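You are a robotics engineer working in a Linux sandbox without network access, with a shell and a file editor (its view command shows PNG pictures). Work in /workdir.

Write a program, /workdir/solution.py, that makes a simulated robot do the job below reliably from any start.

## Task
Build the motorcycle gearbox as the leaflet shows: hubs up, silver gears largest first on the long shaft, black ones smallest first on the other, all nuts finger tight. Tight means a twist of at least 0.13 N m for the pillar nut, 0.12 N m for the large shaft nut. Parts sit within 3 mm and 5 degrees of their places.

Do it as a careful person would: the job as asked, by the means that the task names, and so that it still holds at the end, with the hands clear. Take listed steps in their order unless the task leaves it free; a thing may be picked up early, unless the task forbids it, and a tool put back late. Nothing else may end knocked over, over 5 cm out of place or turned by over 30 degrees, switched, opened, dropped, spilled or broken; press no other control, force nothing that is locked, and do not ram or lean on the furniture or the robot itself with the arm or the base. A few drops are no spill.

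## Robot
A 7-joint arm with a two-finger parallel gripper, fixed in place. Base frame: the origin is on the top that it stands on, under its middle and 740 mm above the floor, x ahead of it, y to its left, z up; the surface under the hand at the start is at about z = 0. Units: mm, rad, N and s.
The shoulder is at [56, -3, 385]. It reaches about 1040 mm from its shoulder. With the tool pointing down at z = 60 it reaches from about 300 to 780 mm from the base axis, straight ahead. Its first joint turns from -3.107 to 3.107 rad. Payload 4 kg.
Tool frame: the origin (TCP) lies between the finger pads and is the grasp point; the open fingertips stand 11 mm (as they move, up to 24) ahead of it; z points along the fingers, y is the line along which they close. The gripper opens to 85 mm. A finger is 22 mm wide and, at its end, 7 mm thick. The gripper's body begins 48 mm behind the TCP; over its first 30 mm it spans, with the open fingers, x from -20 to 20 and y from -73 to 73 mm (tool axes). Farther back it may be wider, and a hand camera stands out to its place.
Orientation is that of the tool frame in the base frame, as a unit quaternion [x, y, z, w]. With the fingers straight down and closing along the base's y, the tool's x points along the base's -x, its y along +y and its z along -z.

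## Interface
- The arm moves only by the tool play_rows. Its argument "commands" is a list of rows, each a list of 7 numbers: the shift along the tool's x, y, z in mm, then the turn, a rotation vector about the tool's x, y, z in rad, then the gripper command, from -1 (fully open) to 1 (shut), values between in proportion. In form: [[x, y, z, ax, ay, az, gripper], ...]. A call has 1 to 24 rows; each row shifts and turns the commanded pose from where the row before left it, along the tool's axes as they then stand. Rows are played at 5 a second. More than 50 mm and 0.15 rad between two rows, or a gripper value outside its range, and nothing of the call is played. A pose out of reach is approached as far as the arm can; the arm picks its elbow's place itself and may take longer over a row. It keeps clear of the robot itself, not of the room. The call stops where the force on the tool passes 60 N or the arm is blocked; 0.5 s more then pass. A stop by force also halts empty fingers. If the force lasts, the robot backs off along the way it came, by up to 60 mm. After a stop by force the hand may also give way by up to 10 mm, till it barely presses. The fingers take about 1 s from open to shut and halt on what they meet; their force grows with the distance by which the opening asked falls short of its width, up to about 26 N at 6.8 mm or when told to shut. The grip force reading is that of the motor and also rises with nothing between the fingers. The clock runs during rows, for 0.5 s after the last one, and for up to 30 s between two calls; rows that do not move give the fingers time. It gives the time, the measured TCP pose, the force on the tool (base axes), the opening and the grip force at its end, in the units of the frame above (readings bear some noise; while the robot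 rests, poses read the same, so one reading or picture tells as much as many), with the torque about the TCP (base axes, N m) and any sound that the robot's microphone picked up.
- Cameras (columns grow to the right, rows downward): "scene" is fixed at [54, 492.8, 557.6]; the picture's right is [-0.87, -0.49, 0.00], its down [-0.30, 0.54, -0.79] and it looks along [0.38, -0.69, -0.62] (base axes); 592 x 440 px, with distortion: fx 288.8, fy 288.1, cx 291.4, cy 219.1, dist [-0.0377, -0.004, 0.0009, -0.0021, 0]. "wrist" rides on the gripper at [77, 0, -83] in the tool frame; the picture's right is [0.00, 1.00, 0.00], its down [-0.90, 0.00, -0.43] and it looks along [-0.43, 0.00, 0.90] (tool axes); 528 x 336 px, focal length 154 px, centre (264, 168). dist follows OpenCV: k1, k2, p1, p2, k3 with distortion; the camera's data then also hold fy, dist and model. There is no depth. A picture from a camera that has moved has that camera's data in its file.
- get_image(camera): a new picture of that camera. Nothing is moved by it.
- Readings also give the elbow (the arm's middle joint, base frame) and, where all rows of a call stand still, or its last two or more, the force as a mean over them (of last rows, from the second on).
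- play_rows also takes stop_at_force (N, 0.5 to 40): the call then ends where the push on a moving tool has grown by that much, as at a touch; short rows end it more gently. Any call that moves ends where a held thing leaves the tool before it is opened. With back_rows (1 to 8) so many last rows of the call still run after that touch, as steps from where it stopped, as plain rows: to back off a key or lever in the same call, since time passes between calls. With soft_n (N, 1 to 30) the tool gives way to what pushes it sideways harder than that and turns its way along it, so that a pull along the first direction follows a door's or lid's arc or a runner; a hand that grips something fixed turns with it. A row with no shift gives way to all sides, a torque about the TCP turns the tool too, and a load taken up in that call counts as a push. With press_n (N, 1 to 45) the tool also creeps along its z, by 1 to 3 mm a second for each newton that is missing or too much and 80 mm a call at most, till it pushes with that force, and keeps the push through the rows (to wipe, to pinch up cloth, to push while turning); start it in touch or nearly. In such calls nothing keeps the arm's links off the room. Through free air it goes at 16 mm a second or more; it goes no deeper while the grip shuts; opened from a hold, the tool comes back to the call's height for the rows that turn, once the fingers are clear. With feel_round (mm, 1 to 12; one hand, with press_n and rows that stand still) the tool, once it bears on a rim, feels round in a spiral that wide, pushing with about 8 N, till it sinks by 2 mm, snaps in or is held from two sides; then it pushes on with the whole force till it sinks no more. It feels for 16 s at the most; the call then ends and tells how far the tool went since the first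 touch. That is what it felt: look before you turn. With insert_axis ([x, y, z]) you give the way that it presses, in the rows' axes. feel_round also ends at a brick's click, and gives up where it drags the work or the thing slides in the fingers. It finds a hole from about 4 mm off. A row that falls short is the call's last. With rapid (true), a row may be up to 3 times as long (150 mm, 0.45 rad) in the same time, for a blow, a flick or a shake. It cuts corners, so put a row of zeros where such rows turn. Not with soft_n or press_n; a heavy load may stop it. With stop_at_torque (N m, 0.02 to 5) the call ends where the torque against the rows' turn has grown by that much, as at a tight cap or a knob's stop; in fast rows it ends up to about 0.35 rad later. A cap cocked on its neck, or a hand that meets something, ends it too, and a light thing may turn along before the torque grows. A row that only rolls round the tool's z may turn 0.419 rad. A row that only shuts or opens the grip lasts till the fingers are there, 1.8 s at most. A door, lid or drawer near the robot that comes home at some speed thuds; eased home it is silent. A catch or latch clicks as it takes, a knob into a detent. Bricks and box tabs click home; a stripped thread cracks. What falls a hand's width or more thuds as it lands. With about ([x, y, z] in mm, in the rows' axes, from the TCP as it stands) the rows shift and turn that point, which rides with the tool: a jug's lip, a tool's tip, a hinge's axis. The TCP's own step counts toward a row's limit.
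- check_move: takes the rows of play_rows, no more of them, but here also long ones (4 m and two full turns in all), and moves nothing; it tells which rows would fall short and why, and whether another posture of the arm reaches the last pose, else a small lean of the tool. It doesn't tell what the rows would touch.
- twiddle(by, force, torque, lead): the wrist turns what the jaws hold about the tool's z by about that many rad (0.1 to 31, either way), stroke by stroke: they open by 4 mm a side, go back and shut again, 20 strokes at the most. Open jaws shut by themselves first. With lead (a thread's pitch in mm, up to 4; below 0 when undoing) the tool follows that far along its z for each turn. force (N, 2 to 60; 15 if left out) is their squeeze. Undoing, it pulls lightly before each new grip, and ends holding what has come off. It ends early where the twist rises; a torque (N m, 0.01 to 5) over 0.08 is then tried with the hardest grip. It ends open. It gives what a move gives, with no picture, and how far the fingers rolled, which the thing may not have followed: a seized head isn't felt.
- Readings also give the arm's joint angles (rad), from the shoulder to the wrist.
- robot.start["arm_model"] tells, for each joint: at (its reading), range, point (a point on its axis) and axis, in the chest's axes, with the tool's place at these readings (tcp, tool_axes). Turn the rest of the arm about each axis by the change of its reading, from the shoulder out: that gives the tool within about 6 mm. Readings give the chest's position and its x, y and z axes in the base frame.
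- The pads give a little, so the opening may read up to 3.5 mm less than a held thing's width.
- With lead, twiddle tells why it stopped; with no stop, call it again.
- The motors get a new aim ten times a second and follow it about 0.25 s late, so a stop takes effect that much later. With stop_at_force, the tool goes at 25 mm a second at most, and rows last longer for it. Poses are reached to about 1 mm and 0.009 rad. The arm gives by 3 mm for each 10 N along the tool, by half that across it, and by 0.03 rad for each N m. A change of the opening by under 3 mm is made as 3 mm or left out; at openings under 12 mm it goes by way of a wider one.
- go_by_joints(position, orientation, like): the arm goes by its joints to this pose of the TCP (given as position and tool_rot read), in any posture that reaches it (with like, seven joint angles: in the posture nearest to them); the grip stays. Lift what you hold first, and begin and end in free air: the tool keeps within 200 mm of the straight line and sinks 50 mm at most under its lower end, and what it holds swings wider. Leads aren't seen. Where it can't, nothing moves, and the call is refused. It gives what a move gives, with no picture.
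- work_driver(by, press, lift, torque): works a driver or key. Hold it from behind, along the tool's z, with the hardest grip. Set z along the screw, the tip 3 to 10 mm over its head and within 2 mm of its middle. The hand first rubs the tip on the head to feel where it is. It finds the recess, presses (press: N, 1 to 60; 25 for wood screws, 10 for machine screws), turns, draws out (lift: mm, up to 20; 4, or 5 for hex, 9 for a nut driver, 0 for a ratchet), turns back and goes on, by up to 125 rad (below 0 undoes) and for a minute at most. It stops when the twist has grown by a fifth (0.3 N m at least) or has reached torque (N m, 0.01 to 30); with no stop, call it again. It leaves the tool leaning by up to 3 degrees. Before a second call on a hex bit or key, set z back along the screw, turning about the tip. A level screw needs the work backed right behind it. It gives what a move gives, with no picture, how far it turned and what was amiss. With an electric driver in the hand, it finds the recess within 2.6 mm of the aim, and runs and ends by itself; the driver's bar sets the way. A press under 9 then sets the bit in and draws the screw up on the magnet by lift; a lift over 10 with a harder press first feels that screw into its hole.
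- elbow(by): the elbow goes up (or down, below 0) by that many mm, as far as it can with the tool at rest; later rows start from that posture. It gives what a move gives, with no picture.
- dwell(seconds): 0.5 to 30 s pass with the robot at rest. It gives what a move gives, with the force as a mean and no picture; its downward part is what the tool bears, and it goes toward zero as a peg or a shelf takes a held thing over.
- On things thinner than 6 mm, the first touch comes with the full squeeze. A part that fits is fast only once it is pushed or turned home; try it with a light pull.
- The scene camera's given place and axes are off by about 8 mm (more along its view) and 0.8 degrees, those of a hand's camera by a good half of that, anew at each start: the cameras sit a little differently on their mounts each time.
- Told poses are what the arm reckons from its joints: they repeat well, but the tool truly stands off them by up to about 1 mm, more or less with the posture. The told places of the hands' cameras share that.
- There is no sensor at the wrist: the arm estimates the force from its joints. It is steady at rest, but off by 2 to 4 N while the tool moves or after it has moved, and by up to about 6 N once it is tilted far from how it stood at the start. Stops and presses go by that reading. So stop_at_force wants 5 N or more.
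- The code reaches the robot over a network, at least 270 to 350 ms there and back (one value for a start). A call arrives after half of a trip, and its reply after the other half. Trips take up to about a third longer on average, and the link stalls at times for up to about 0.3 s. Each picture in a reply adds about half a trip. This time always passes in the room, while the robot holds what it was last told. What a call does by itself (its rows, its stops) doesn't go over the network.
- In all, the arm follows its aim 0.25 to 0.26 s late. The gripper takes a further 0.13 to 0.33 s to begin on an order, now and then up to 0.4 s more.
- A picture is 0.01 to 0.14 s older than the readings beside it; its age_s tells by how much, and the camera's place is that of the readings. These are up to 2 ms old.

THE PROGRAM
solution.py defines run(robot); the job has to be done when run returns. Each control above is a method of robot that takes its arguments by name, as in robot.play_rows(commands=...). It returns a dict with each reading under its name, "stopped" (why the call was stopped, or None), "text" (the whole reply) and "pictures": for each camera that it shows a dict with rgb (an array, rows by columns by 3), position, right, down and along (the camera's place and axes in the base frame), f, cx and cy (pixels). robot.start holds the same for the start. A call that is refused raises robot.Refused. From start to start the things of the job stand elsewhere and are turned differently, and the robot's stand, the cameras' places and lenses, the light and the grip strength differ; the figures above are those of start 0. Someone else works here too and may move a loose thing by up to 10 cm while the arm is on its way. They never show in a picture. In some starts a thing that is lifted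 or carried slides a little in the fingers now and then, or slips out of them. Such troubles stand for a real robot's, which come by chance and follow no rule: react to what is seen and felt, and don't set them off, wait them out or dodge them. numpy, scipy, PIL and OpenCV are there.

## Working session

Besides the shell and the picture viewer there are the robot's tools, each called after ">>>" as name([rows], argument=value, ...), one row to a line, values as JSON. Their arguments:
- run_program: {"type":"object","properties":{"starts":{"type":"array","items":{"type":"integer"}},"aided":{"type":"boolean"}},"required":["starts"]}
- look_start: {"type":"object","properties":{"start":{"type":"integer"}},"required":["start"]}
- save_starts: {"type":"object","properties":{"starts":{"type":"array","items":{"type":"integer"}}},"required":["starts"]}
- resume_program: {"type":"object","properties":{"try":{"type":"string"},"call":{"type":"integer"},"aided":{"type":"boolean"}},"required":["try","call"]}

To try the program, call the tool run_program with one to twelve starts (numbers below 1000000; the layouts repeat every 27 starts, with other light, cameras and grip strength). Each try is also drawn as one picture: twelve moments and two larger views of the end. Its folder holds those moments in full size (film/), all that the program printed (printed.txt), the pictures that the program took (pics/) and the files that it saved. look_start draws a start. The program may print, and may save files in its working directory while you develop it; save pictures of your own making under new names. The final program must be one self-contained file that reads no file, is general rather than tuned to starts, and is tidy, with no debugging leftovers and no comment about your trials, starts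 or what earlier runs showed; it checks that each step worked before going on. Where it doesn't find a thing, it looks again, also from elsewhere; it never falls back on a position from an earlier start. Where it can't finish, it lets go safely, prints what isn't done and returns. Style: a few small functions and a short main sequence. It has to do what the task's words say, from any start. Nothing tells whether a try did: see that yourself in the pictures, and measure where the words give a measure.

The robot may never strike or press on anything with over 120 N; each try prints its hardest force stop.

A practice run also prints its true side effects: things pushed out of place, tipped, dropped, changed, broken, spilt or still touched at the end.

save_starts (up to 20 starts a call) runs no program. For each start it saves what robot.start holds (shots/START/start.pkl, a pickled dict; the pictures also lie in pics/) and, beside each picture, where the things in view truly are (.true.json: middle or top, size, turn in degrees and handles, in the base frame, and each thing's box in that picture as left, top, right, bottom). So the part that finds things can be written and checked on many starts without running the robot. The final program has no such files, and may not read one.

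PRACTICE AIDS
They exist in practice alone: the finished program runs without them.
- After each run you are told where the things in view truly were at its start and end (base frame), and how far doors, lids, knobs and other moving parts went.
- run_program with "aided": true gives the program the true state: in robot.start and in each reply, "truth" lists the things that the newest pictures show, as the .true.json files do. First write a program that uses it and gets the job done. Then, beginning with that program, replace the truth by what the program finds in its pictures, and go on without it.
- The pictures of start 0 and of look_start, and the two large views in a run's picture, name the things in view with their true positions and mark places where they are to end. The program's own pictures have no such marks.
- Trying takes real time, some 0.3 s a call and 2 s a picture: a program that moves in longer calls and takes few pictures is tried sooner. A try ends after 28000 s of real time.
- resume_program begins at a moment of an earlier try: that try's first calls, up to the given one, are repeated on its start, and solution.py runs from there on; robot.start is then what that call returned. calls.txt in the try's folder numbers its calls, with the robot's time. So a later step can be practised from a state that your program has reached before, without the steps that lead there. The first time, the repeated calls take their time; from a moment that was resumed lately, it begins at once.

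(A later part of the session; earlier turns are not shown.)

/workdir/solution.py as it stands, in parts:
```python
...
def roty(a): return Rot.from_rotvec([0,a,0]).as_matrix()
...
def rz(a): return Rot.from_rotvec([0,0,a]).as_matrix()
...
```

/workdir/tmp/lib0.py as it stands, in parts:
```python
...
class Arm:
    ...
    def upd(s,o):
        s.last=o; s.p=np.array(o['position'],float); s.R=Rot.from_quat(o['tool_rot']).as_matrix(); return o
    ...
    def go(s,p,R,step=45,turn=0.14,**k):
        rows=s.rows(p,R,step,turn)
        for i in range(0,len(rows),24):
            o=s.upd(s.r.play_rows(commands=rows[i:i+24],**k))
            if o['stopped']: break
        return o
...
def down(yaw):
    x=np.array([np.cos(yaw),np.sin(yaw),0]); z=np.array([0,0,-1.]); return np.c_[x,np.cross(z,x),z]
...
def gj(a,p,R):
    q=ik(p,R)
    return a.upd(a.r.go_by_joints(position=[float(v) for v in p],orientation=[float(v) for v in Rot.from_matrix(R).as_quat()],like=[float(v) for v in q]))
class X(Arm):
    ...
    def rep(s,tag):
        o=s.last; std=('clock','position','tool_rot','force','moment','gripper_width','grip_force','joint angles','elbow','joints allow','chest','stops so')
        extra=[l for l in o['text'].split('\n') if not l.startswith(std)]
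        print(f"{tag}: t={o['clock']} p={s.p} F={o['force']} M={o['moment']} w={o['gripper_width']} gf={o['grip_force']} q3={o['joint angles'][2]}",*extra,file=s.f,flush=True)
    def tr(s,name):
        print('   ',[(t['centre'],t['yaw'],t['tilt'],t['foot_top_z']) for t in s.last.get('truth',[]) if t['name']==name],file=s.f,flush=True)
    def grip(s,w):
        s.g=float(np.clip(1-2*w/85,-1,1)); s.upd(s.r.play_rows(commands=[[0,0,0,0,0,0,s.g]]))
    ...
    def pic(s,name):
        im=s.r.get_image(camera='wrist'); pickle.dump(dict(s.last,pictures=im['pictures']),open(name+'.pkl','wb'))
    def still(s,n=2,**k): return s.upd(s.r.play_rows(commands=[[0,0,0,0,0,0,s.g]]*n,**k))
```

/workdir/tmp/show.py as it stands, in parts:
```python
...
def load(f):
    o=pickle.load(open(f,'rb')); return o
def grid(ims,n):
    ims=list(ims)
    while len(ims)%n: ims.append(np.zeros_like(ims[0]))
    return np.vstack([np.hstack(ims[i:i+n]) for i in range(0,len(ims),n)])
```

```bash
cd /workdir; cat solution.py | sed -n '/^def run/,$p'; cat tmp/geo.py; cat tmp/show.py; cat tmp/cal.py; cat tmp/dense.py
```

```text
def run(robot):
    a=X(robot)
    R=down(np.radians(-45))
    pick(a,'pillar sleeve',(301,349),46,down(.8),40,'s1'); put(a,'pillar sleeve',-70,122+46,19+46,R,'s1',30)
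    T=roty(-.4)
    pick(a,'pillar sleeve',(159,112),46,down(.6)@T,40,'s2'); put(a,'pillar sleeve',70,122+46,19+46,R@T,'s2',30)
    pick(a,'bearing bridge',(253,234),2,down(np.radians(42)),62,'br'); put(a,'bearing bridge',0,141,97,R,'br',56)
    pick(a,'red shaft bearing',(604,-300),2,down(-.5),48,'b1'); put(a,'red shaft bearing',21,141,97,R,'b1',42)
    T=roty(.35)
    pick(a,'red shaft bearing',(787,-284),1.5,down(-.4)@T,48,'b2'); put(a,'red shaft bearing',-21,141,97,R@T,'b2',42)
    pick(a,'pillar nut',(604,-201),3,down(-.4),36,'n1'); put(a,'pillar nut',70,125,110,R,'n1',0,False)
    for i in range(3):
        a.upd(robot.twiddle(by=25,force=15,torque=.16,lead=1.5)); a.rep('twiddle'); a.tr('pillar nut'); a.pic(f'tw{i}')
import numpy as np, cv2, pickle, json
def ray(p,u,v):
    K=np.array([[p['f'],0,p['cx']],[0,p.get('fy',p['f']),p['cy']],[0,0,1]],float)
    x,y=cv2.undistortPoints(np.array([[[u,v]]],float),K,np.array(p.get('dist',[0,0,0,0,0]),float))[0,0]
    return x*np.array(p['right'])+y*np.array(p['down'])+np.array(p['along'])
def hit(p,u,v,z=0):
    r=ray(p,u,v); o=np.array(p['position']); return o+r*(z-o[2])/r[2]
def proj(p,P):
    c=(np.asarray(P,float)-p['position'])@np.c_[p['right'],p['down'],p['along']]
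    x=c[...,0]/c[...,2];y=c[...,1]/c[...,2];r2=x*x+y*y;k=p.get('dist',[0]*5)
    f=1+k[0]*r2+k[1]*r2*r2
    u=p['cx']+p['f']*(x*f+2*k[2]*x*y+k[3]*(r2+2*x*x));v=p['cy']+p.get('fy',p['f'])*(y*f+k[2]*(r2+2*y*y)+2*k[3]*x*y)
    u=np.where((c[...,2]<1)|(r2>4.5),-9,u)
    return np.stack([u,v],-1)
def rect(p,x0,x1,y0,y1,z,res):
    X,Y=np.meshgrid(np.arange(x1,x0,-res*1.),np.arange(y1,y0,-res*1.),indexing='ij')
    uv=proj(p,np.stack([X,Y,0*X+z],-1)).astype('f4')
    return cv2.remap(p['rgb'][:,:,::-1],uv[...,0],uv[...,1],1),X,Y
import sys,pickle,cv2,numpy as np
def load(f):
    o=pickle.load(open(f,'rb')); return o
def grid(ims,n):
    ims=list(ims)
    while len(ims)%n: ims.append(np.zeros_like(ims[0]))
    return np.vstack([np.hstack(ims[i:i+n]) for i in range(0,len(ims),n)])
import sys; sys.path.insert(0,'/workdir/tmp')
from show import *
from scipy.spatial.transform import Rotation as Rot
from scipy.optimize import least_squares
from scipy.ndimage import map_coordinates
np.set_printoptions(precision=2,suppress=True,linewidth=200)
class V:
    def __init__(s,o):
        p=o['pictures']['wrist']; s.im=p['rgb'].astype('f4'); s.o=np.array(p['position']); s.C=np.c_[p['right'],p['down'],p['along']]; s.f=p['f']; s.c=np.array([p['cx'],p['cy']])
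        s.tp=np.array(o['position']); s.tR=Rot.from_quat(o['tool_rot']).as_matrix()
    def cam(s,k): return s.o+s.C@k[:3], s.C@Rot.from_rotvec(k[3:6]/1000).as_matrix()
    def proj(s,P,k):
        o,C=s.cam(k); c=(P-o)@C; return s.c-0.5+s.f*(1+k[6]/1000)*c[...,:2]/c[...,2:]
def samp(im,uv): return map_coordinates(im,[uv[...,1],uv[...,0]],order=1,mode='constant',cval=np.nan)
def edgepts(b,o):
    x,y,a,L,W,h=b[:6]; Rz=Rot.from_rotvec([0,0,a]).as_matrix(); P=[];N=[]
    for n,half,other in (((1,0),L,W),((-1,0),L,W),((0,1),W,L),((0,-1),W,L)):
        n=np.array([*n,0.]); t=np.array([-n[1],n[0],0]); s=np.linspace(-.95,.95,30 if other==L else 16)*other/2
        p=(n*half/2+s[:,None]*t)@Rz.T+[x,y,0]; nn=Rz@n
        p[:,2]=0 if (o-p[0])@nn>0 else h
        P.append(p);N.append(np.tile(nn,(len(s),1)))
    return np.vstack(P),np.vstack(N)
def measure(v,b,k,reach):
    P,N=edgepts(b,v.o); uv=v.proj(P,k); T=np.cross(N,[0,0,1]); t=v.proj(P+T,k)-uv; n=np.c_[t[:,1],-t[:,0]]; n/=np.linalg.norm(n,axis=1)[:,None]
    n*=np.sign(((v.proj(P+N,k)-uv)*n).sum(1))[:,None]
    s=np.arange(-reach-3,reach+3.01,.25); red=v.im[...,0]-v.im[...,1]
    pr=samp(red,uv[:,None]+s[None,:,None]*n[:,None]); lum=samp(v.im.sum(2),uv[:,None]+s[None,:,None]*n[:,None])
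    d=pr[:,:-16]-pr[:,16:]; d=np.nan_to_num(d,nan=-1); i=d[:,4:-4].argmax(1)+4; ok=np.zeros(len(P),bool); off=np.zeros(len(P))
    for j in range(len(P)):
        seg=pr[j,i[j]-2:i[j]+19]; hi,lo=seg[:3].mean(),seg[-3:].mean()
        if hi>12 and lo<-3:
            off[j]=s[i[j]-2]+.25*(((seg-lo)/(hi-lo)).sum()-.5); ok[j]=True
    return ok,uv+off[:,None]*n,n
def fit(vs,b,k,free=np.ones(14,bool),reaches=(8,4,2,1.5,1.5)):
    x=np.r_[b,k]
    for reach in reaches:
        ms=[measure(v,x[:7],x[7:],reach) for v in vs]
        def res(z,sep=False):
            y=x.copy(); y[free]=z
            r=[((v.proj(edgepts(y,v.o)[0],y[7:])-m[1])*m[2]).sum(1)[m[0]]+y[6] for v,m in zip(vs,ms)]
            return r if sep else np.concatenate(r)
        r=least_squares(res,x[free],loss='soft_l1',f_scale=.3,x_scale='jac'); x[free]=r.x
    return x,res(r.x,True),np.sqrt(np.diag(np.linalg.inv(r.jac.T@r.jac)))*.2
if __name__=='__main__':
    for s in (13,67,94):
        vs=[V(load(f'runs/006_start{s}/b{i}.pkl')) for i in range(18)]
        x,r,sd=fit(vs,[376,-52,np.radians(135),230,106,5,0],np.zeros(7))
        print(x,np.degrees(x[2]));print(sd); print(np.array([np.median(abs(q)) for q in r]))
        print(np.round(vs[0].tR.T@(vs[0].o-vs[0].tp),2),vs[0].tR.T@vs[0].C)
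        np.save(f'tmp/cal{s}.npy',x)
from cal import *
import time
def green(im):
    s=cv2.GaussianBlur(im,(0,0),1.2)+4; l=np.log(s); a=l[...,1]-l[...,0]; b=l[...,1]-l[...,2]
    return a,b
def table_mask(v):
    a,b=green(v.im); sel=(a>0.03)&(b>0.05); a0,b0=np.median(a[sel]),np.median(b[sel])
    return (a>a0*.5)&(b>b0*.5)&(b<b0*1.6)
def dense(vs,k,centre,free,res=2.,half=330,perview=False,sig=(5,4,3,2,2,2,2,2,2,2,2,2)):
    X,Y=np.meshgrid(np.arange(-half,half,res)+centre[0],np.arange(-half,half,res)+centre[1]); P=np.stack([X,Y,0*X],-1)
    L=[np.log(v.im.sum(2)+10) for v in vs]; M=[cv2.erode(table_mask(v).astype('u1'),np.ones((7,7)),borderValue=0).astype('f4') for v in vs]
    n=len(vs); off=np.zeros((n,2))
    for s in sig:
        I=[];W=[];D=[]
        for v,l,m,o in zip(vs,L,M,off):
            Q=P+[*o,0]
            uv=v.proj(Q,k).astype('f4'); oo,C=v.cam(k); dep=(Q-oo)@C[:,2]; dist=np.linalg.norm(Q-oo,axis=-1)
            w=cv2.remap(m,uv[...,0],uv[...,1],1)*(dep>10)*(dist<2*oo[2]); w=w.astype('f4'); g=cv2.remap(l,uv[...,0],uv[...,1],1)
            def nb(q): return cv2.GaussianBlur(g*w,(0,0),q/res)/(cv2.GaussianBlur(w,(0,0),q/res)+1e-4)
            I.append(np.clip(nb(s)-nb(s*4),-.05,.05)); W.append((cv2.GaussianBlur(w,(0,0),2*s/res)>.9)*w)
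            d=[]
            ray=(Q-oo)@C
            for j in np.flatnonzero(free):
                kk=k.copy();kk[j]+=.1; o2,C2=v.cam(kk); r=ray*[1,1,(1+kk[6]/1000)/(1+k[6]/1000)]@C2.T
                d.append(((o2+r*(-o2[2]/r[...,2:]))-Q)[...,:2]/.1)
            D.append(np.stack(d,-1))
        I,W,D=np.array(I),np.array(W),np.array(D); Ws=W.sum(0)+1e-6
        T=(W*I).sum(0)/Ws; G=np.array([np.stack(np.gradient(i,res)[::-1],-1) for i in I]); G=(W[...,None]*G).sum(0)/Ws[...,None]
        J=(D*G[None,...,None]).sum(-2)
        if perview:
            J=np.concatenate([J,np.zeros(J.shape[:-1]+(2*n,),'f4')],-1)
            for i in range(n): J[i,...,free.sum()+2*i:free.sum()+2*i+2]=-G
        J=J-(W[...,None]*J).sum(0)/Ws[...,None]; sel=(W>.9)&(Ws>1.5); J=J[sel]; r=(I-T)[sel]
        H=J.T@J; g=J.T@r
        if perview:
            lam=r.var()*30/0.5**2; idx=np.arange(free.sum(),len(H)); H[idx,idx]+=lam; g[idx]-=lam*off.ravel()
        st=np.linalg.solve(H,g)*1.3; k=k.copy(); k[free]+=st[:free.sum()]
        if perview: off+=st[free.sum():].reshape(n,2)
    return k,off,r.std()/I[sel].std()
if __name__=='__main__':
    for s in (13,67,94):
        vs=[V(load(f'runs/006_start{s}/b{i}.pkl')) for i in range(18)]
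        for name,sub,fr in (('all+f',vs,7),('all',vs,6),('vert',vs[:14],6),('few',[vs[i] for i in (0,3,5,8,11,13)],6),('low',vs[1:14:2],6)):
            t=time.time(); k,off,q=dense(sub,np.zeros(7),(390,-36),np.arange(7)<fr,res=3.); print(s,name,k,round(q,3),round(time.time()-t,1))
            if name=='all': np.save(f'tmp/k{s}.npy',k)
```

```bash
cd /workdir; ls runs/009_start67 runs/009_start67/film; tail -42 runs/009_start67/log.txt; cat solution.py | sed -n '/^def pick/,/^def run/p'; cat runs/009_start67/printed.txt | tail
```

```text
runs/009_start67:
calls.txt
doneb1.pkl
doneb2.pkl
donebr.pkl
dones1.pkl
dones2.pkl
film
film.png
heldb1.pkl
heldb2.pkl
heldbr.pkl
heldn1.pkl
helds1.pkl
helds2.pkl
inb1.pkl
inb2.pkl
inbr.pkl
inn1.pkl
ins1.pkl
ins2.pkl
log.txt
pics
preb1.pkl
preb2.pkl
prebr.pkl
pren1.pkl
pres1.pkl
pres2.pkl
printed.txt
solution.py
tw0.pkl
tw1.pkl
tw2.pkl

runs/009_start67/film:
00_0s.png
01_16s.png
02_34s.png
03_49s.png
04_73s.png
05_84s.png
06_102s.png
07_116s.png
08_132s.png
09_150s.png
10_184s.png
11_200s.png
down: t=99.5 p=[389.6 -35.4 121.6] F=[2.2, -0.8, -0.7] M=[-0.05, 0.27, 0.01] w=45.2 gf=39.1 q3=0.007
    [([389.0, -35.0, 102.0], -45.0, 0, [96.0, 108.0])]
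open: t=101.5 p=[389.5 -35.3 120.6] F=[1.8, -0.3, 0.0] M=[0.08, 0.07, 0.01] w=56.0 gf=0.0 q3=0.007 mean force: [1.9, -0.49, 0.49]
    [([389.0, -35.0, 102.0], -45.0, 0, [96.0, 108.0])]
    [([389.0, -35.0, 102.0], -45.0, 0, [96.0, 108.0])]
at b1: t=113.5 p=[ 604.2 -299.6   26.3] F=[-0.9, 0.1, -0.3] M=[-0.02, -0.2, 0.04] w=48.1 gf=0.0 q3=-0.009
grip: t=115.6 p=[ 604.3 -299.7   25.9] F=[-0.7, -0.3, -0.6] M=[-0.01, -0.13, -0.04] w=31.6 gf=39.9 q3=-0.007 mean force: [-0.8, -0.24, -0.73]
    [([787.0, -284.0, 5.0], 1.0, 0, [0.0, 9.0]), ([604.0, -299.0, 209.0], -159.0, 0, [205.0, 214.0])]
over b1: t=122.9 p=[404.  -49.6 168.4] F=[0.3, 1.4, -0.3] M=[-0.4, -0.11, 0.05] w=31.6 gf=39.8 q3=0.023
    [([787.0, -284.0, 5.0], 1.0, 0, [0.0, 9.0]), ([404.0, -49.0, 147.0], -176.0, 0, [142.0, 151.0])]
down: t=125.6 p=[404.3 -50.5 131.1] F=[-2.0, 0.5, -2.0] M=[-0.01, -0.26, 0.01] w=31.6 gf=39.9 q3=0.017 stopped in row 2: the force on the tool changed by as much as was asked; the commanded pose now lies on the row's line, as far along as the tool got
    [([787.0, -284.0, 5.0], 1.0, 0, [0.0, 9.0]), ([404.0, -50.0, 110.0], -175.0, 0, [105.0, 114.0])]
feel: t=132.2 p=[403.8 -50.8 131.4] F=[-0.2, 0.3, -1.3] M=[0.08, -0.18, -0.02] w=31.6 gf=40.3 q3=0.007 mean force: [-3.34, 0.44, 5.21] the tool went since the first touch: [-0.6, -0.3, 0.3] stopped in row 2: it sank and bears again, or is held from two sides; the commanded pose is now the measured one
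    [([787.0, -284.0, 5.0], 1.0, 0, [0.0, 9.0]), ([404.0, -50.0, 110.0], -175.0, 1, [105.0, 115.0])]
open: t=134.0 p=[403.8 -50.8 131.2] F=[-0.4, 0.1, -1.8] M=[0.08, -0.19, 0.0] w=42.3 gf=0.2 q3=0.007 mean force: [-0.25, 0.15, -1.75]
    [([787.0, -284.0, 5.0], 1.0, 0, [0.0, 9.0]), ([404.0, -50.0, 104.0], -175.0, 0, [100.0, 109.0])]
    [([787.0, -284.0, 5.0], 1.0, 0, [0.0, 9.0]), ([404.0, -50.0, 104.0], -175.0, 0, [100.0, 109.0])]
at b2: t=146.5 p=[ 779.4 -281.2   26.8] F=[0.7, -0.6, 0.6] M=[0.05, 0.1, 0.02] w=48.4 gf=0.0 q3=0.003
grip: t=148.6 p=[ 779.4 -281.2   27.3] F=[0.4, -0.5, 0.8] M=[0.08, 0.09, 0.05] w=31.9 gf=39.7 q3=0.005 mean force: [0.53, -0.5, 0.6]
    [([786.0, -283.0, 207.0], 1.0, 0, [202.0, 211.0]), ([404.0, -50.0, 104.0], -175.0, 0, [100.0, 109.0])]
over b2: t=158.0 p=[368.6 -15.2 170.7] F=[0.6, -0.7, 1.0] M=[0.39, 0.16, -0.14] w=31.9 gf=40.0 q3=0.569
    [([374.0, -21.0, 148.0], -21.0, 0, [143.0, 153.0]), ([404.0, -50.0, 104.0], -175.0, 0, [100.0, 109.0])]
down: t=164.2 p=[369.2 -15.  133.5] F=[1.6, 0.2, 0.3] M=[-0.09, 0.11, -0.19] w=31.9 gf=39.4 q3=0.375 stopped in row 2: the force on the tool changed by as much as was asked; the commanded pose now lies on the row's line, as far along as the tool got
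    [([374.0, -21.0, 111.0], -21.0, 1, [106.0, 115.0]), ([404.0, -50.0, 104.0], -175.0, 0, [100.0, 109.0])]
feel: t=168.5 p=[368.3 -14.2 133.4] F=[2.4, -2.0, -1.3] M=[0.23, 0.3, 0.01] w=31.9 gf=39.6 q3=0.38 mean force: [-0.18, -0.4, 6.24] the tool went since the first touch: [-0.6, 0.4, 0.1] stopped in row 2: it sank and bears again, or is held from two sides; the commanded pose is now the measured one
    [([374.0, -20.0, 111.0], -22.0, 1, [106.0, 116.0]), ([404.0, -50.0, 104.0], -175.0, 0, [100.0, 109.0])]
open: t=170.4 p=[368.2 -14.2 133.4] F=[2.4, -1.3, -1.7] M=[0.22, 0.28, 0.0] w=41.5 gf=0.1 q3=0.38 mean force: [2.49, -1.39, -1.61]
    [([374.0, -20.0, 104.0], -22.0, 0, [100.0, 109.0]), ([404.0, -50.0, 104.0], -175.0, 0, [100.0, 109.0])]
    [([374.0, -20.0, 104.0], -22.0, 0, [100.0, 109.0]), ([404.0, -50.0, 104.0], -175.0, 0, [100.0, 109.0])]
at n1: t=177.8 p=[388.9 -17.4 131.7] F=[2.2, -1.4, 5.3] M=[-0.1, 0.38, -0.13] w=36.5 gf=0.5 q3=0.499 stopped in row 1: the force on the tool changed by as much as was asked; the commanded pose now lies on the row's line, as far along as the tool got
grip: t=183.7 p=[386.4 -19.9 132.8] F=[-2.3, -8.5, 10.8] M=[-0.31, 0.36, -0.09] w=29.3 gf=39.8 q3=0.504 mean force: [-1.91, -7.92, 10.49]
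    [([401.0, 320.0, 6.0], -84.0, 0, [0.0, 11.0]), ([604.0, -201.0, 6.0], 71.0, 0, [0.0, 11.0])]
over n1: t=189.1 p=[438.3 -85.4 152.8] F=[-0.2, -0.4, 0.8] M=[-0.02, -0.15, 0.11] w=0.0 gf=28.9 q3=0.016
    [([401.0, 320.0, 6.0], -84.0, 0, [0.0, 11.0]), ([604.0, -201.0, 6.0], 71.0, 0, [0.0, 11.0])]
down: t=190.6 p=[439.7 -84.5 146.5] F=[1.5, 0.7, 2.3] M=[-0.14, 0.19, 0.02] w=0.0 gf=28.5 q3=0.016 stopped in row 1: the force on the tool changed by as much as was asked; the commanded pose now lies on the row's line, as far along as the tool got
    [([401.0, 320.0, 6.0], -84.0, 0, [0.0, 11.0]), ([604.0, -201.0, 6.0], 71.0, 0, [0.0, 11.0])]
twiddle: t=193.4 p=[439.5 -84.5 146.6] F=[1.5, 0.3, 1.8] M=[-0.16, 0.21, 0.02] w=0.0 gf=28.4 q3=0.016 mean force: [1.54, 0.32, 1.75] fingers rolled: 0.0 strokes: 0 stopped: the jaws are shut, and hold nothing
    [([401.0, 320.0, 6.0], -84.0, 0, [0.0, 11.0]), ([604.0, -201.0, 6.0], 71.0, 0, [0.0, 11.0])]
twiddle: t=196.2 p=[439.5 -84.5 146.6] F=[1.4, 0.2, 1.7] M=[-0.14, 0.2, 0.03] w=0.0 gf=28.4 q3=0.016 mean force: [1.48, 0.28, 1.72] fingers rolled: 0.0 strokes: 0 stopped: the jaws are shut, and hold nothing
    [([401.0, 320.0, 6.0], -84.0, 0, [0.0, 11.0]), ([604.0, -201.0, 6.0], 71.0, 0, [0.0, 11.0])]
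twiddle: t=198.9 p=[439.5 -84.5 146.6] F=[1.4, 0.4, 1.7] M=[-0.14, 0.22, 0.03] w=0.0 gf=28.9 q3=0.016 mean force: [1.43, 0.3, 1.71] fingers rolled: 0.0 strokes: 0 stopped: the jaws are shut, and hold nothing
    [([401.0, 320.0, 6.0], -84.0, 0, [0.0, 11.0]), ([604.0, -201.0, 6.0], 71.0, 0, [0.0, 11.0])]
def pick(a,name,xy,ztip,R,w,tag):
    a.grip(w); c=np.array([*xy,ztip])-24*R[:,2]+[0,0,11*abs(R[2,0])]
    gj(a,[c[0],c[1],230],R); a.go(c+[0,0,50],R); a.pic('pre'+tag); a.go(c,R,stop_at_force=8); a.rep('at '+tag); a.grip(0); a.rep('grip'); a.go([c[0],c[1],230],R); a.tr(name); a.pic('held'+tag)
def put(a,name,s,ztip_touch,ztip_end,R,tag,w,feel=True):
    def P(z): return B+e*s+[0,0,z]-24*R[:,2]+[0,0,11*abs(R[2,0])]
    gj(a,P(215),R); a.go(P(ztip_touch+4),R); a.rep('over '+tag); a.tr(name)
    a.go(P(ztip_end),R,stop_at_force=6); a.rep('down'); a.tr(name)
    if a.last['stopped'] and feel:
        a.still(press_n=8,feel_round=4,insert_axis=[float(v) for v in R.T@[0,0,-1]]); a.rep('feel'); a.tr(name)
    a.pic('in'+tag)
    if w:
        a.grip(w); a.rep('open'); a.tr(name); a.go([a.p[0],a.p[1],200],R); a.tr(name); a.pic('done'+tag)
def run(robot):
```

```bash
cd /workdir; python -c "
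import pickle
for n in ['inb2','doneb2','pren1']:
    o=pickle.load(open(f'runs/009_start67/{n}.pkl','rb')); print(n); print(o['text'])
"
```

```text
inb2
clock: 168.5
position: [368.3, -14.2, 133.4]
tool_rot: [0.906, -0.381, 0.169, 0.071]
force: [2.4, -2.0, -1.3]
mean force: [-0.18, -0.4, 6.24]
moment: [0.23, 0.3, 0.01]
gripper_width: 31.9
grip_force: 39.6
joint angles: [0.553, 0.6, 0.38, 2.545, -0.6, -0.19, -0.447]
elbow: [266.9, 121.2, 731.1]
joints allow a turn about the tool's z of: [0.0, 0.0]
the tool went since the first touch: [-0.6, 0.4, 0.1]
chest position: [0.1, -0.1, 384.8]
chest axes: [[1.0, 0.0, 0.0], [0.0, 1.0, 0.0], [0.0, 0.0, 1.0]]
stopped in row 2: it sank and bears again, or is held from two sides; the commanded pose is now the measured one
doneb2
clock: 171.4
position: [368.3, -14.2, 133.4]
tool_rot: [0.906, -0.381, 0.169, 0.071]
force: [2.4, -1.2, -1.7]
moment: [0.23, 0.29, 0.0]
gripper_width: 41.5
grip_force: 0.0
joint angles: [0.552, 0.6, 0.38, 2.545, -0.6, -0.19, -0.447]
elbow: [266.9, 121.2, 731.1]
out of reach, approached as far as the arm can: row 1 (row 1: joint 4 at its end (1 is at the shoulder); short by 33.0 mm and 0.017 rad)
joints allow a turn about the tool's z of: [0.0, 0.0]
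chest position: [0.1, -0.1, 384.8]
chest axes: [[1.0, 0.0, 0.0], [0.0, 1.0, 0.0], [0.0, 0.0, 1.0]]
pren1
clock: 176.1
position: [390.3, -17.5, 131.8]
tool_rot: [0.926, -0.359, 0.097, 0.069]
force: [4.4, -0.5, 4.0]
moment: [-0.32, 0.17, -0.09]
gripper_width: 38.3
grip_force: 0.1
joint angles: [0.51, 0.602, 0.492, 2.372, -0.489, 0.127, -0.368]
elbow: [273.0, 111.7, 730.1]
joints allow a turn about the tool's z of: [3.491, -5.236]
chest position: [0.1, -0.1, 384.8]
chest axes: [[1.0, 0.0, 0.0001], [0.0, 1.0, 0.0], [-0.0001, 0.0, 1.0]]
stops so far: 2, the hardest at 85 N
stopped in row 2: the force on the tool passed its limit at 60 N (the readings are from after the stop); the commanded pose is now the measured one
```

View /workdir/runs/009_start67/film.png

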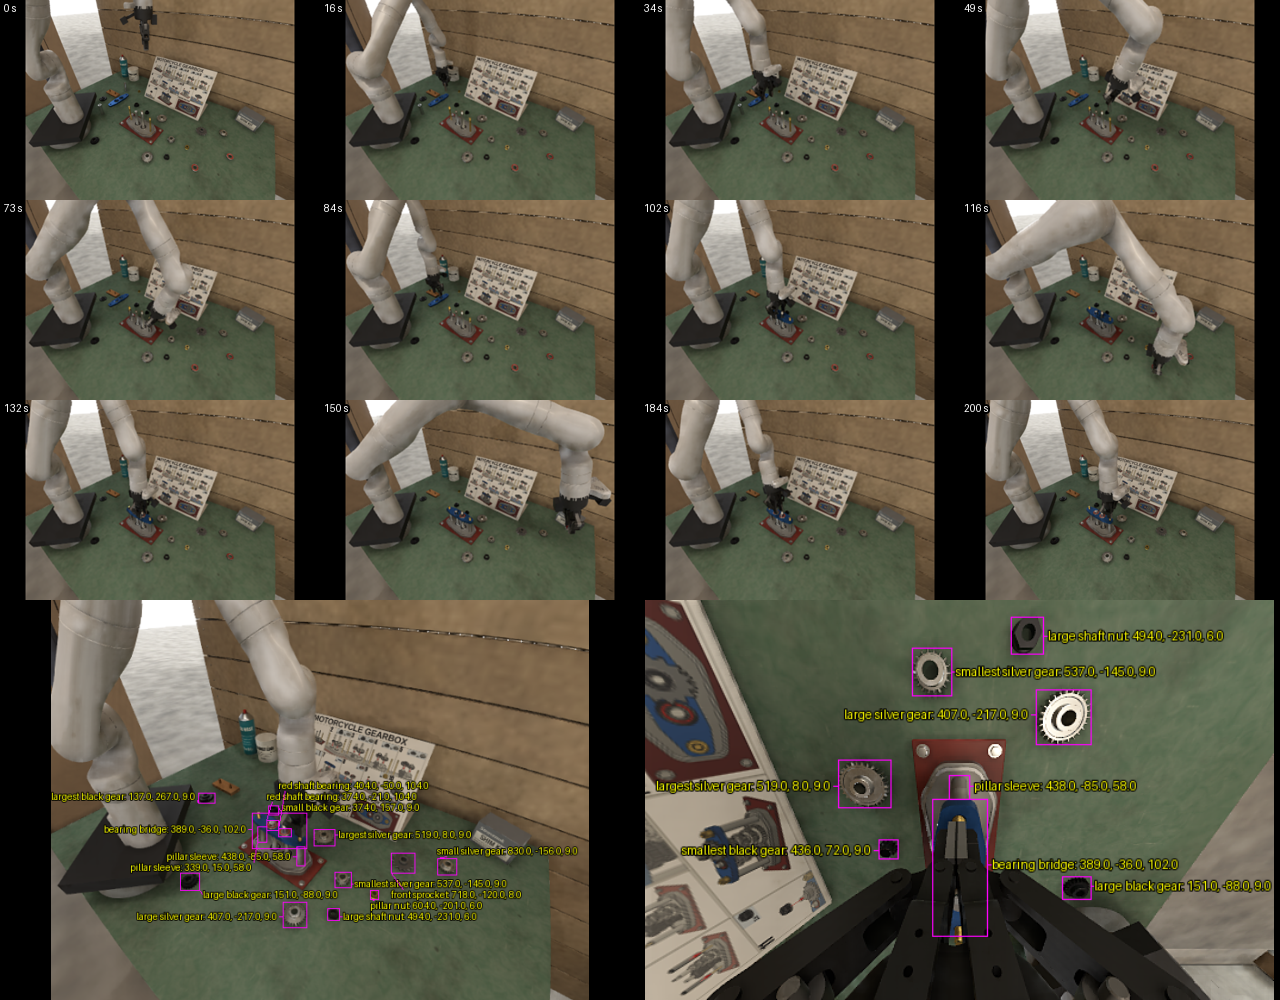

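```bash
cd /workdir; cp solution.py tmp/exp9.py; sed -n '/^B=/,/^def pick/p;/^B,/,/^def pick/p' solution.py | head; grep -n "^B\|^e" solution.py; python - <<'E'
import json
t=json.load(open('shots/13/pics/000_scene.true.json')) if 0 else None
import glob
for f in glob.glob('shots/13/pics/*.true.json'):
    d=json.load(open(f)); d=d if isinstance(d,list) else d.get('things',d)
    for x in d: print(x['name'],x['centre'],x['size'],x['yaw'])
E
```

```text
B=np.array([389.6,-35.3,0]); e=np.array([.7071,-.7071,0])
def pick(a,name,xy,ztip,R,w,tag):
62:B=np.array([389.6,-35.3,0]); e=np.array([.7071,-.7071,0])
largest silver gear [519.0, 8.0, 9.0] [64.0, 63.0, 18.0] -163.0
smallest black gear [436.0, 72.0, 9.0] [28.0, 28.0, 18.0] -43.0
large silver gear [407.0, -217.0, 9.0] [56.0, 55.0, 18.0] 116.0
small black gear [374.0, 157.0, 9.0] [36.0, 36.0, 18.0] -81.0
small silver gear [830.0, -156.0, 9.0] [48.0, 47.0, 18.0] 11.0
large black gear [151.0, -88.0, 9.0] [44.0, 44.0, 18.0] 21.0
smallest silver gear [537.0, -145.0, 9.0] [40.0, 39.0, 18.0] -78.0
largest black gear [137.0, 267.0, 9.0] [52.0, 52.0, 18.0] -98.0
pillar sleeve [159.0, 112.0, 38.0] [19.0, 19.0, 76.0] -58.0
red shaft bearing [787.0, -284.0, 5.0] [32.0, 32.0, 9.0] 1.0
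pillar sleeve [301.0, 349.0, 38.0] [19.0, 19.0, 76.0] 30.0
red shaft bearing [604.0, -300.0, 5.0] [32.0, 32.0, 9.0] -159.0
bearing bridge [253.0, 234.0, 6.0] [168.0, 45.0, 12.0] 42.0
front sprocket [718.0, -120.0, 8.0] [63.0, 62.0, 16.0] -79.0
pillar nut [401.0, 320.0, 6.0] [21.0, 21.0, 11.0] -84.0
pillar nut [604.0, -201.0, 6.0] [21.0, 21.0, 11.0] 71.0
largest silver gear [519.0, 8.0, 9.0] [64.0, 63.0, 18.0] -163.0
smallest black gear [436.0, 72.0, 9.0] [28.0, 28.0, 18.0] -43.0
large silver gear [407.0, -217.0, 9.0] [56.0, 55.0, 18.0] 116.0
small black gear [374.0, 157.0, 9.0] [36.0, 36.0, 18.0] -81.0
small silver gear [830.0, -156.0, 9.0] [48.0, 47.0, 18.0] 11.0
large black gear [151.0, -88.0, 9.0] [44.0, 44.0, 18.0] 21.0
smallest silver gear [537.0, -145.0, 9.0] [40.0, 39.0, 18.0] -78.0
largest black gear [137.0, 267.0, 9.0] [52.0, 52.0, 18.0] -98.0
pillar sleeve [159.0, 112.0, 38.0] [19.0, 19.0, 76.0] -58.0
red shaft bearing [787.0, -284.0, 5.0] [32.0, 32.0, 9.0] 1.0
pillar sleeve [301.0, 349.0, 38.0] [19.0, 19.0, 76.0] 30.0
red shaft bearing [604.0, -300.0, 5.0] [32.0, 32.0, 9.0] -159.0
bearing bridge [253.0, 234.0, 6.0] [168.0, 45.0, 12.0] 42.0
front sprocket [718.0, -120.0, 8.0] [63.0, 62.0, 16.0] -79.0
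pillar nut [401.0, 320.0, 6.0] [21.0, 21.0, 11.0] -84.0
pillar nut [604.0, -201.0, 6.0] [21.0, 21.0, 11.0] 71.0
```

```bash
cd /workdir; cp tmp/lib0.py solution.py; cat >> solution.py <<'E'
B=np.array([389.6,-35.3,0]); e=np.array([.7071,-.7071,0])
def pick(a,name,xy,ztip,R,w,tag):
    a.grip(w); c=np.array([*xy,ztip])-24*R[:,2]+[0,0,11*abs(R[2,0])]
    gj(a,[c[0],c[1],230],R); a.go(c+[0,0,50],R); a.pic('pre'+tag); a.go(c,R,stop_at_force=8); a.rep('at '+tag); a.grip(0); a.rep('grip'); a.go([c[0],c[1],230],R); a.tr(name); a.pic('held'+tag)
def put(a,name,s,ztip_touch,ztip_end,R,tag,w,feel=True):
    def P(z): return B+e*s+[0,0,z]-24*R[:,2]+[0,0,11*abs(R[2,0])]
    gj(a,P(215),R); a.go(P(ztip_touch+4),R); a.rep('over '+tag); a.tr(name)
    a.go(P(ztip_end),R,stop_at_force=6); a.rep('down'); a.tr(name)
    if a.last['stopped'] and feel:
        a.still(press_n=8,feel_round=4,insert_axis=[float(v) for v in R.T@[0,0,-1]]); a.rep('feel'); a.tr(name)
    a.pic('in'+tag)
    if w:
        a.grip(w); a.rep('open'); a.tr(name); a.go([a.p[0],a.p[1],200],R); a.tr(name); a.pic('done'+tag)
def run(robot):
    a=X(robot); a.g=1-2*42/85
    R=down(np.radians(-45))
    a.go(a.p+[0,0,15],R,step=5,turn=.04); a.rep('untilt'); a.go([a.p[0],a.p[1],220],R); a.rep('up')
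    pick(a,'pillar nut',(604,-201),3,down(-.4),36,'n1'); put(a,'pillar nut',70,125,110,R,'n1',0,False)
    for i in range(3):
        a.upd(robot.twiddle(by=25,force=15,torque=.16,lead=1.5)); a.rep('twiddle'); a.tr('pillar nut'); a.pic(f'tw{i}')
E
```

```text
(no output)
```

>>> resume_program(try="009_start67", call=76, aided=true)

```text
start 67: the program ran to its end; ended at 372 s after 20 calls; force stops 0; side effects: none; picture: runs/010_start67/film.png
truly, at the start (base frame, mm): largest silver gear middle [519.0, 8.0, 9.0], turned -163.0 degrees; smallest black gear middle [436.0, 72.0, 9.0], turned -43.0 degrees; large silver gear middle [407.0, -217.0, 9.0], turned 116.0 degrees; small black gear middle [374.0, 157.0, 9.0], turned -81.0 degrees; small silver gear middle [830.0, -156.0, 9.0], turned 11.0 degrees; large black gear middle [151.0, -88.0, 9.0], turned 21.0 degrees; smallest silver gear middle [537.0, -145.0, 9.0], turned -78.0 degrees; largest black gear middle [137.0, 267.0, 9.0], turned -98.0 degrees; pillar sleeve middle [159.0, 112.0, 38.0], turned -58.0 degrees; red shaft bearing middle [787.0, -284.0, 5.0], turned 1.0 degrees; pillar sleeve middle [301.0, 349.0, 38.0], turned 30.0 degrees; red shaft bearing middle [604.0, -300.0, 5.0], turned -159.0 degrees; bearing bridge middle [253.0, 234.0, 6.0], turned 42.0 degrees; front sprocket middle [718.0, -120.0, 8.0], turned -79.0 degrees; pillar nut middle [401.0, 320.0, 6.0], turned -84.0 degrees; pillar nut middle [604.0, -201.0, 6.0], turned 71.0 degrees
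truly, at the end (base frame, mm): largest silver gear middle [519.0, 8.0, 9.0], turned -163.0 degrees; smallest black gear middle [436.0, 72.0, 9.0], turned -43.0 degrees; large silver gear middle [407.0, -217.0, 9.0], turned 116.0 degrees; small black gear middle [374.0, 157.0, 9.0], turned -81.0 degrees; small silver gear middle [830.0, -156.0, 9.0], turned 11.0 degrees; large black gear middle [151.0, -88.0, 9.0], turned 21.0 degrees; smallest silver gear middle [537.0, -145.0, 9.0], turned -78.0 degrees; largest black gear middle [137.0, 267.0, 9.0], turned -98.0 degrees; pillar sleeve middle [438.0, -85.0, 58.0], turned -139.0 degrees; red shaft bearing middle [374.0, -20.0, 104.0], turned -22.0 degrees; pillar sleeve middle [339.0, 15.0, 58.0], turned -60.0 degrees; red shaft bearing middle [404.0, -50.0, 104.0], turned -175.0 degrees; bearing bridge middle [389.0, -35.0, 102.0], turned -45.0 degrees; front sprocket middle [718.0, -120.0, 8.0], turned -79.0 degrees; pillar nut middle [438.0, -85.0, 113.0], turned 35.0 degrees; large shaft nut middle [494.0, -231.0, 6.0], turned -164.0 degrees
```

```bash
cd /workdir; cat runs/010_start67/log.txt; cat > tmp/v.py <<'E'
import sys; sys.path.insert(0,'/workdir/tmp')
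from show import *
d=sys.argv[1]; names=sys.argv[3:]; n=int(sys.argv[2])
cv2.imwrite('/workdir/tmp/a.png',grid([load(f'{d}/{x}.pkl')['pictures']['wrist']['rgb'][:,:,::-1] for x in names],n))
E
python tmp/v.py runs/010_start67 3 pren1 heldn1 inn1 tw0 tw1 tw2
```

```text
untilt: t=173.2 p=[368.  -14.6 148.6] F=[0.4, -0.2, 1.4] M=[0.07, -0.03, 0.04] w=41.5 gf=0.1 q3=0.342
up: t=174.4 p=[368.4 -15.2 219.9] F=[2.1, 0.8, -1.8] M=[-0.18, 0.35, 0.0] w=41.5 gf=0.1 q3=0.52
at n1: t=184.2 p=[ 604.6 -200.8   26. ] F=[3.0, 1.9, 2.4] M=[-0.29, 0.29, 0.02] w=35.7 gf=0.0 q3=0.002
grip: t=185.9 p=[ 604.6 -200.8   26.4] F=[2.9, 1.3, 2.6] M=[-0.24, 0.35, -0.02] w=16.8 gf=40.1 q3=0.0 mean force: [2.89, 1.44, 2.46]
    [([401.0, 320.0, 6.0], -84.0, 0, [0.0, 11.0]), ([602.0, -200.0, 209.0], 66.0, 0, [203.0, 214.0])]
over n1: t=192.1 p=[439.5 -84.9 153.8] F=[1.6, 0.1, -0.9] M=[-0.21, 0.21, -0.06] w=16.8 gf=40.0 q3=0.03
    [([401.0, 320.0, 6.0], -84.0, 0, [0.0, 11.0]), ([439.0, -85.0, 133.0], 44.0, 0, [127.0, 139.0])]
down: t=193.7 p=[438.7 -85.2 141.7] F=[1.4, 0.9, -1.3] M=[-0.24, 0.2, -0.06] w=16.8 gf=39.6 q3=0.028 stopped in row 1: the force on the tool changed by as much as was asked; the commanded pose now lies on the row's line, as far along as the tool got
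    [([401.0, 320.0, 6.0], -84.0, 0, [0.0, 11.0]), ([438.0, -85.0, 121.0], 45.0, 0, [115.0, 126.0])]
twiddle: t=257.4 p=[438.6 -85.  139.3] F=[1.1, 2.0, -0.8] M=[-0.31, 0.22, 0.12] w=26.1 gf=0.0 q3=1.016 mean force: [1.08, 1.93, -0.72] fingers rolled: 15.882 strokes: 6
    [([401.0, 320.0, 6.0], -84.0, 0, [0.0, 11.0]), ([438.0, -85.0, 118.0], -145.0, 0, [112.0, 123.0])]
twiddle: t=330.2 p=[438.7 -84.6 136.2] F=[1.5, 0.7, -1.6] M=[-0.2, 0.16, -0.03] w=26.1 gf=0.1 q3=1.045 mean force: [1.53, 0.63, -1.56] fingers rolled: 15.708 strokes: 6
    [([401.0, 320.0, 6.0], -84.0, 0, [0.0, 11.0]), ([438.0, -85.0, 114.0], 34.0, 0, [109.0, 120.0])]
twiddle: t=371.0 p=[438.7 -84.8 134.9] F=[1.3, 1.3, -2.6] M=[-0.28, 0.04, 0.12] w=26.1 gf=0.1 q3=0.803 mean force: [1.33, 1.41, -2.69] fingers rolled: 5.62 strokes: 4 stopped: the twist at the wrist rose to the torque asked for
    [([401.0, 320.0, 6.0], -84.0, 0, [0.0, 11.0]), ([438.0, -85.0, 113.0], 35.0, 0, [108.0, 119.0])]
```

View /workdir/tmp/a.png

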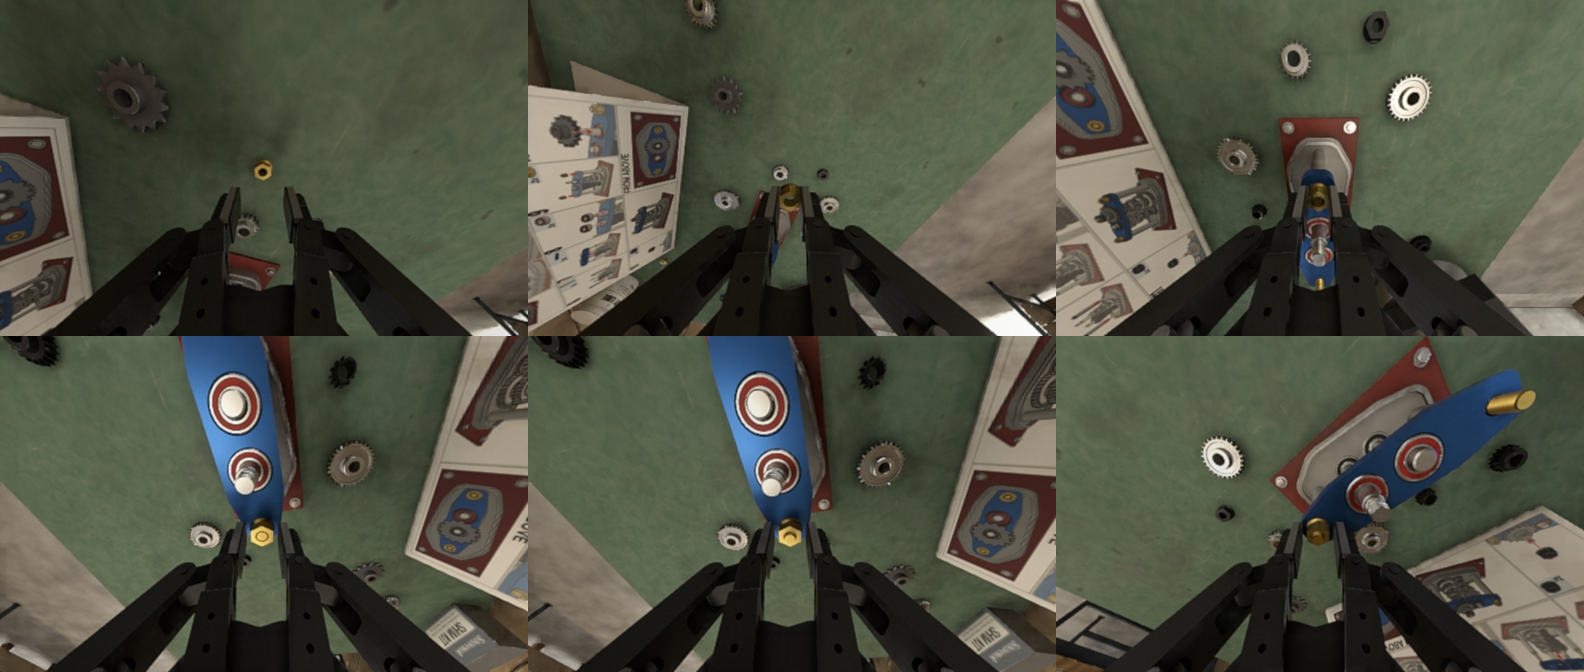

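```bash
cd /workdir; tail -3 runs/010_start67/calls.txt; python - <<'E'
s=open('solution.py').read()
s=s[:s.index('def run(robot)')]
s+='''
def mz(a):
    a.upd(a.r.dwell(seconds=1)); return np.array(a.last['moment'])
def cone(a,axis,th,dz,step=.14,**k):
    n=int(np.ceil(abs(th)/step)); rows=[]; p=a.p; R=a.R
    for i in range(n):
        Q=rz(th/n); p2=axis+Q@(p-axis)+[0,0,dz/n]; rows+=[[*map(float,R.T@(p2-p)),*map(float,Rot.from_matrix(R.T@Q@R).as_rotvec()),a.g]]; p=p2; R=Q@R
    return a.upd(a.r.play_rows(commands=rows,**k))
def screw(a,name,s,pitch,w,R,sweep,n):
    ax=B+e*s
    for i in range(n):
        cone(a,ax,-sweep,-pitch*sweep/2/np.pi,stop_at_torque=.2); a.rep(f'stroke {i}'); a.tr(name)
        st=a.last['stopped']
        if st:
            m1=mz(a)
        a.grip(w)
        if st:
            m2=mz(a); print('torque',(m1-m2).round(2).tolist(),file=a.f)
            if abs((m1-m2)[2])>.15: break
        yaw=np.arctan2(*(R@a.R.T)[1::-1,0])
        cone(a,ax,yaw,0); a.grip(0); a.rep('regrip')
def run(robot):
    a=X(robot); a.g=1-2*26/85
    a.grip(0); a.rep('grip'); print(mz(a),file=a.f)
    for i in range(10):
        a.upd(robot.play_rows(commands=[[0,0,0,0,0,.05,1]])); a.rep(f'turn {i}'); a.tr('pillar nut')
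    a.grip(28); a.rep('open'); a.go([a.p[0],a.p[1],230],a.R)
    T=roty(-.3); R=down(np.radians(50))@T
    pick(a,'pillar nut',(401,320),3,down(.7)@T,36,'n2'); put(a,'pillar nut',-70,125,110,R,'n2',0,False)
    screw(a,'pillar nut',-70,1.25,28,R,2*np.pi/3,24)
    a.go([a.p[0],a.p[1],230],a.R)
    R=down(np.radians(-45))
    pick(a,'front sprocket',(718,-120),9,down(-.2),44,'sp'); put(a,'front sprocket',21,150,112,R,'sp',40)
    pick(a,'large shaft nut',(494,-231),3,down(-.5),42,'n3'); put(a,'large shaft nut',21,143,125,down(0.3),'n3',0,False)
    screw(a,'large shaft nut',21,1.5,34,down(0.3),2*np.pi/3,24)
    a.go([a.p[0],a.p[1],230],a.R); a.pic('end')
'''
open('solution.py','w').write(s)
E
```

```text
94 330.5 s get_image
95 371.0 s twiddle
96 371.3 s get_image
```

>>> resume_program(try="010_start67", call=96, aided=true)

```text
start 67: the program ran to its end; ended at 897 s after 237 calls; force stops 0; side effects: none; picture: runs/011_start67/film.png
truly, at the start (base frame, mm): largest silver gear middle [519.0, 8.0, 9.0], turned -163.0 degrees; smallest black gear middle [436.0, 72.0, 9.0], turned -43.0 degrees; large silver gear middle [407.0, -217.0, 9.0], turned 116.0 degrees; small black gear middle [374.0, 157.0, 9.0], turned -81.0 degrees; small silver gear middle [830.0, -156.0, 9.0], turned 11.0 degrees; large black gear middle [151.0, -88.0, 9.0], turned 21.0 degrees; smallest silver gear middle [537.0, -145.0, 9.0], turned -78.0 degrees; largest black gear middle [137.0, 267.0, 9.0], turned -98.0 degrees; pillar sleeve middle [159.0, 112.0, 38.0], turned -58.0 degrees; red shaft bearing middle [787.0, -284.0, 5.0], turned 1.0 degrees; pillar sleeve middle [301.0, 349.0, 38.0], turned 30.0 degrees; red shaft bearing middle [604.0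, -300.0, 5.0], turned -159.0 degrees; bearing bridge middle [253.0, 234.0, 6.0], turned 42.0 degrees; front sprocket middle [718.0, -120.0, 8.0], turned -79.0 degrees; pillar nut middle [401.0, 320.0, 6.0], turned -84.0 degrees; pillar nut middle [604.0, -201.0, 6.0], turned 71.0 degrees
truly, at the end (base frame, mm): largest silver gear middle [519.0, 8.0, 9.0], turned -163.0 degrees; smallest black gear middle [436.0, 72.0, 9.0], turned -43.0 degrees; large silver gear middle [407.0, -217.0, 9.0], turned 116.0 degrees; small black gear middle [374.0, 157.0, 9.0], turned -81.0 degrees; small silver gear middle [830.0, -156.0, 9.0], turned 11.0 degrees; large black gear middle [151.0, -88.0, 9.0], turned 21.0 degrees; smallest silver gear middle [537.0, -145.0, 9.0], turned -78.0 degrees; largest black gear middle [137.0, 267.0, 9.0], turned -98.0 degrees; pillar sleeve middle [438.0, -85.0, 58.0], turned -139.0 degrees; red shaft bearing middle [374.0, -20.0, 104.0], turned -22.0 degrees; pillar sleeve middle [339.0, 15.0, 58.0], turned -60.0 degrees; bearing bridge middle [389.0, -35.0, 102.0], turned -45.0 degrees; front sprocket middle [404.0, -51.0, 117.0], turned -113.0 degrees; pillar nut middle [339.0, 14.0, 120.0], turned -146.0 degrees; pillar nut middle [438.0, -85.0, 113.0], turned 15.0 degrees; large shaft nut middle [404.0, -50.0, 134.0], turned -50.0 degrees
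```

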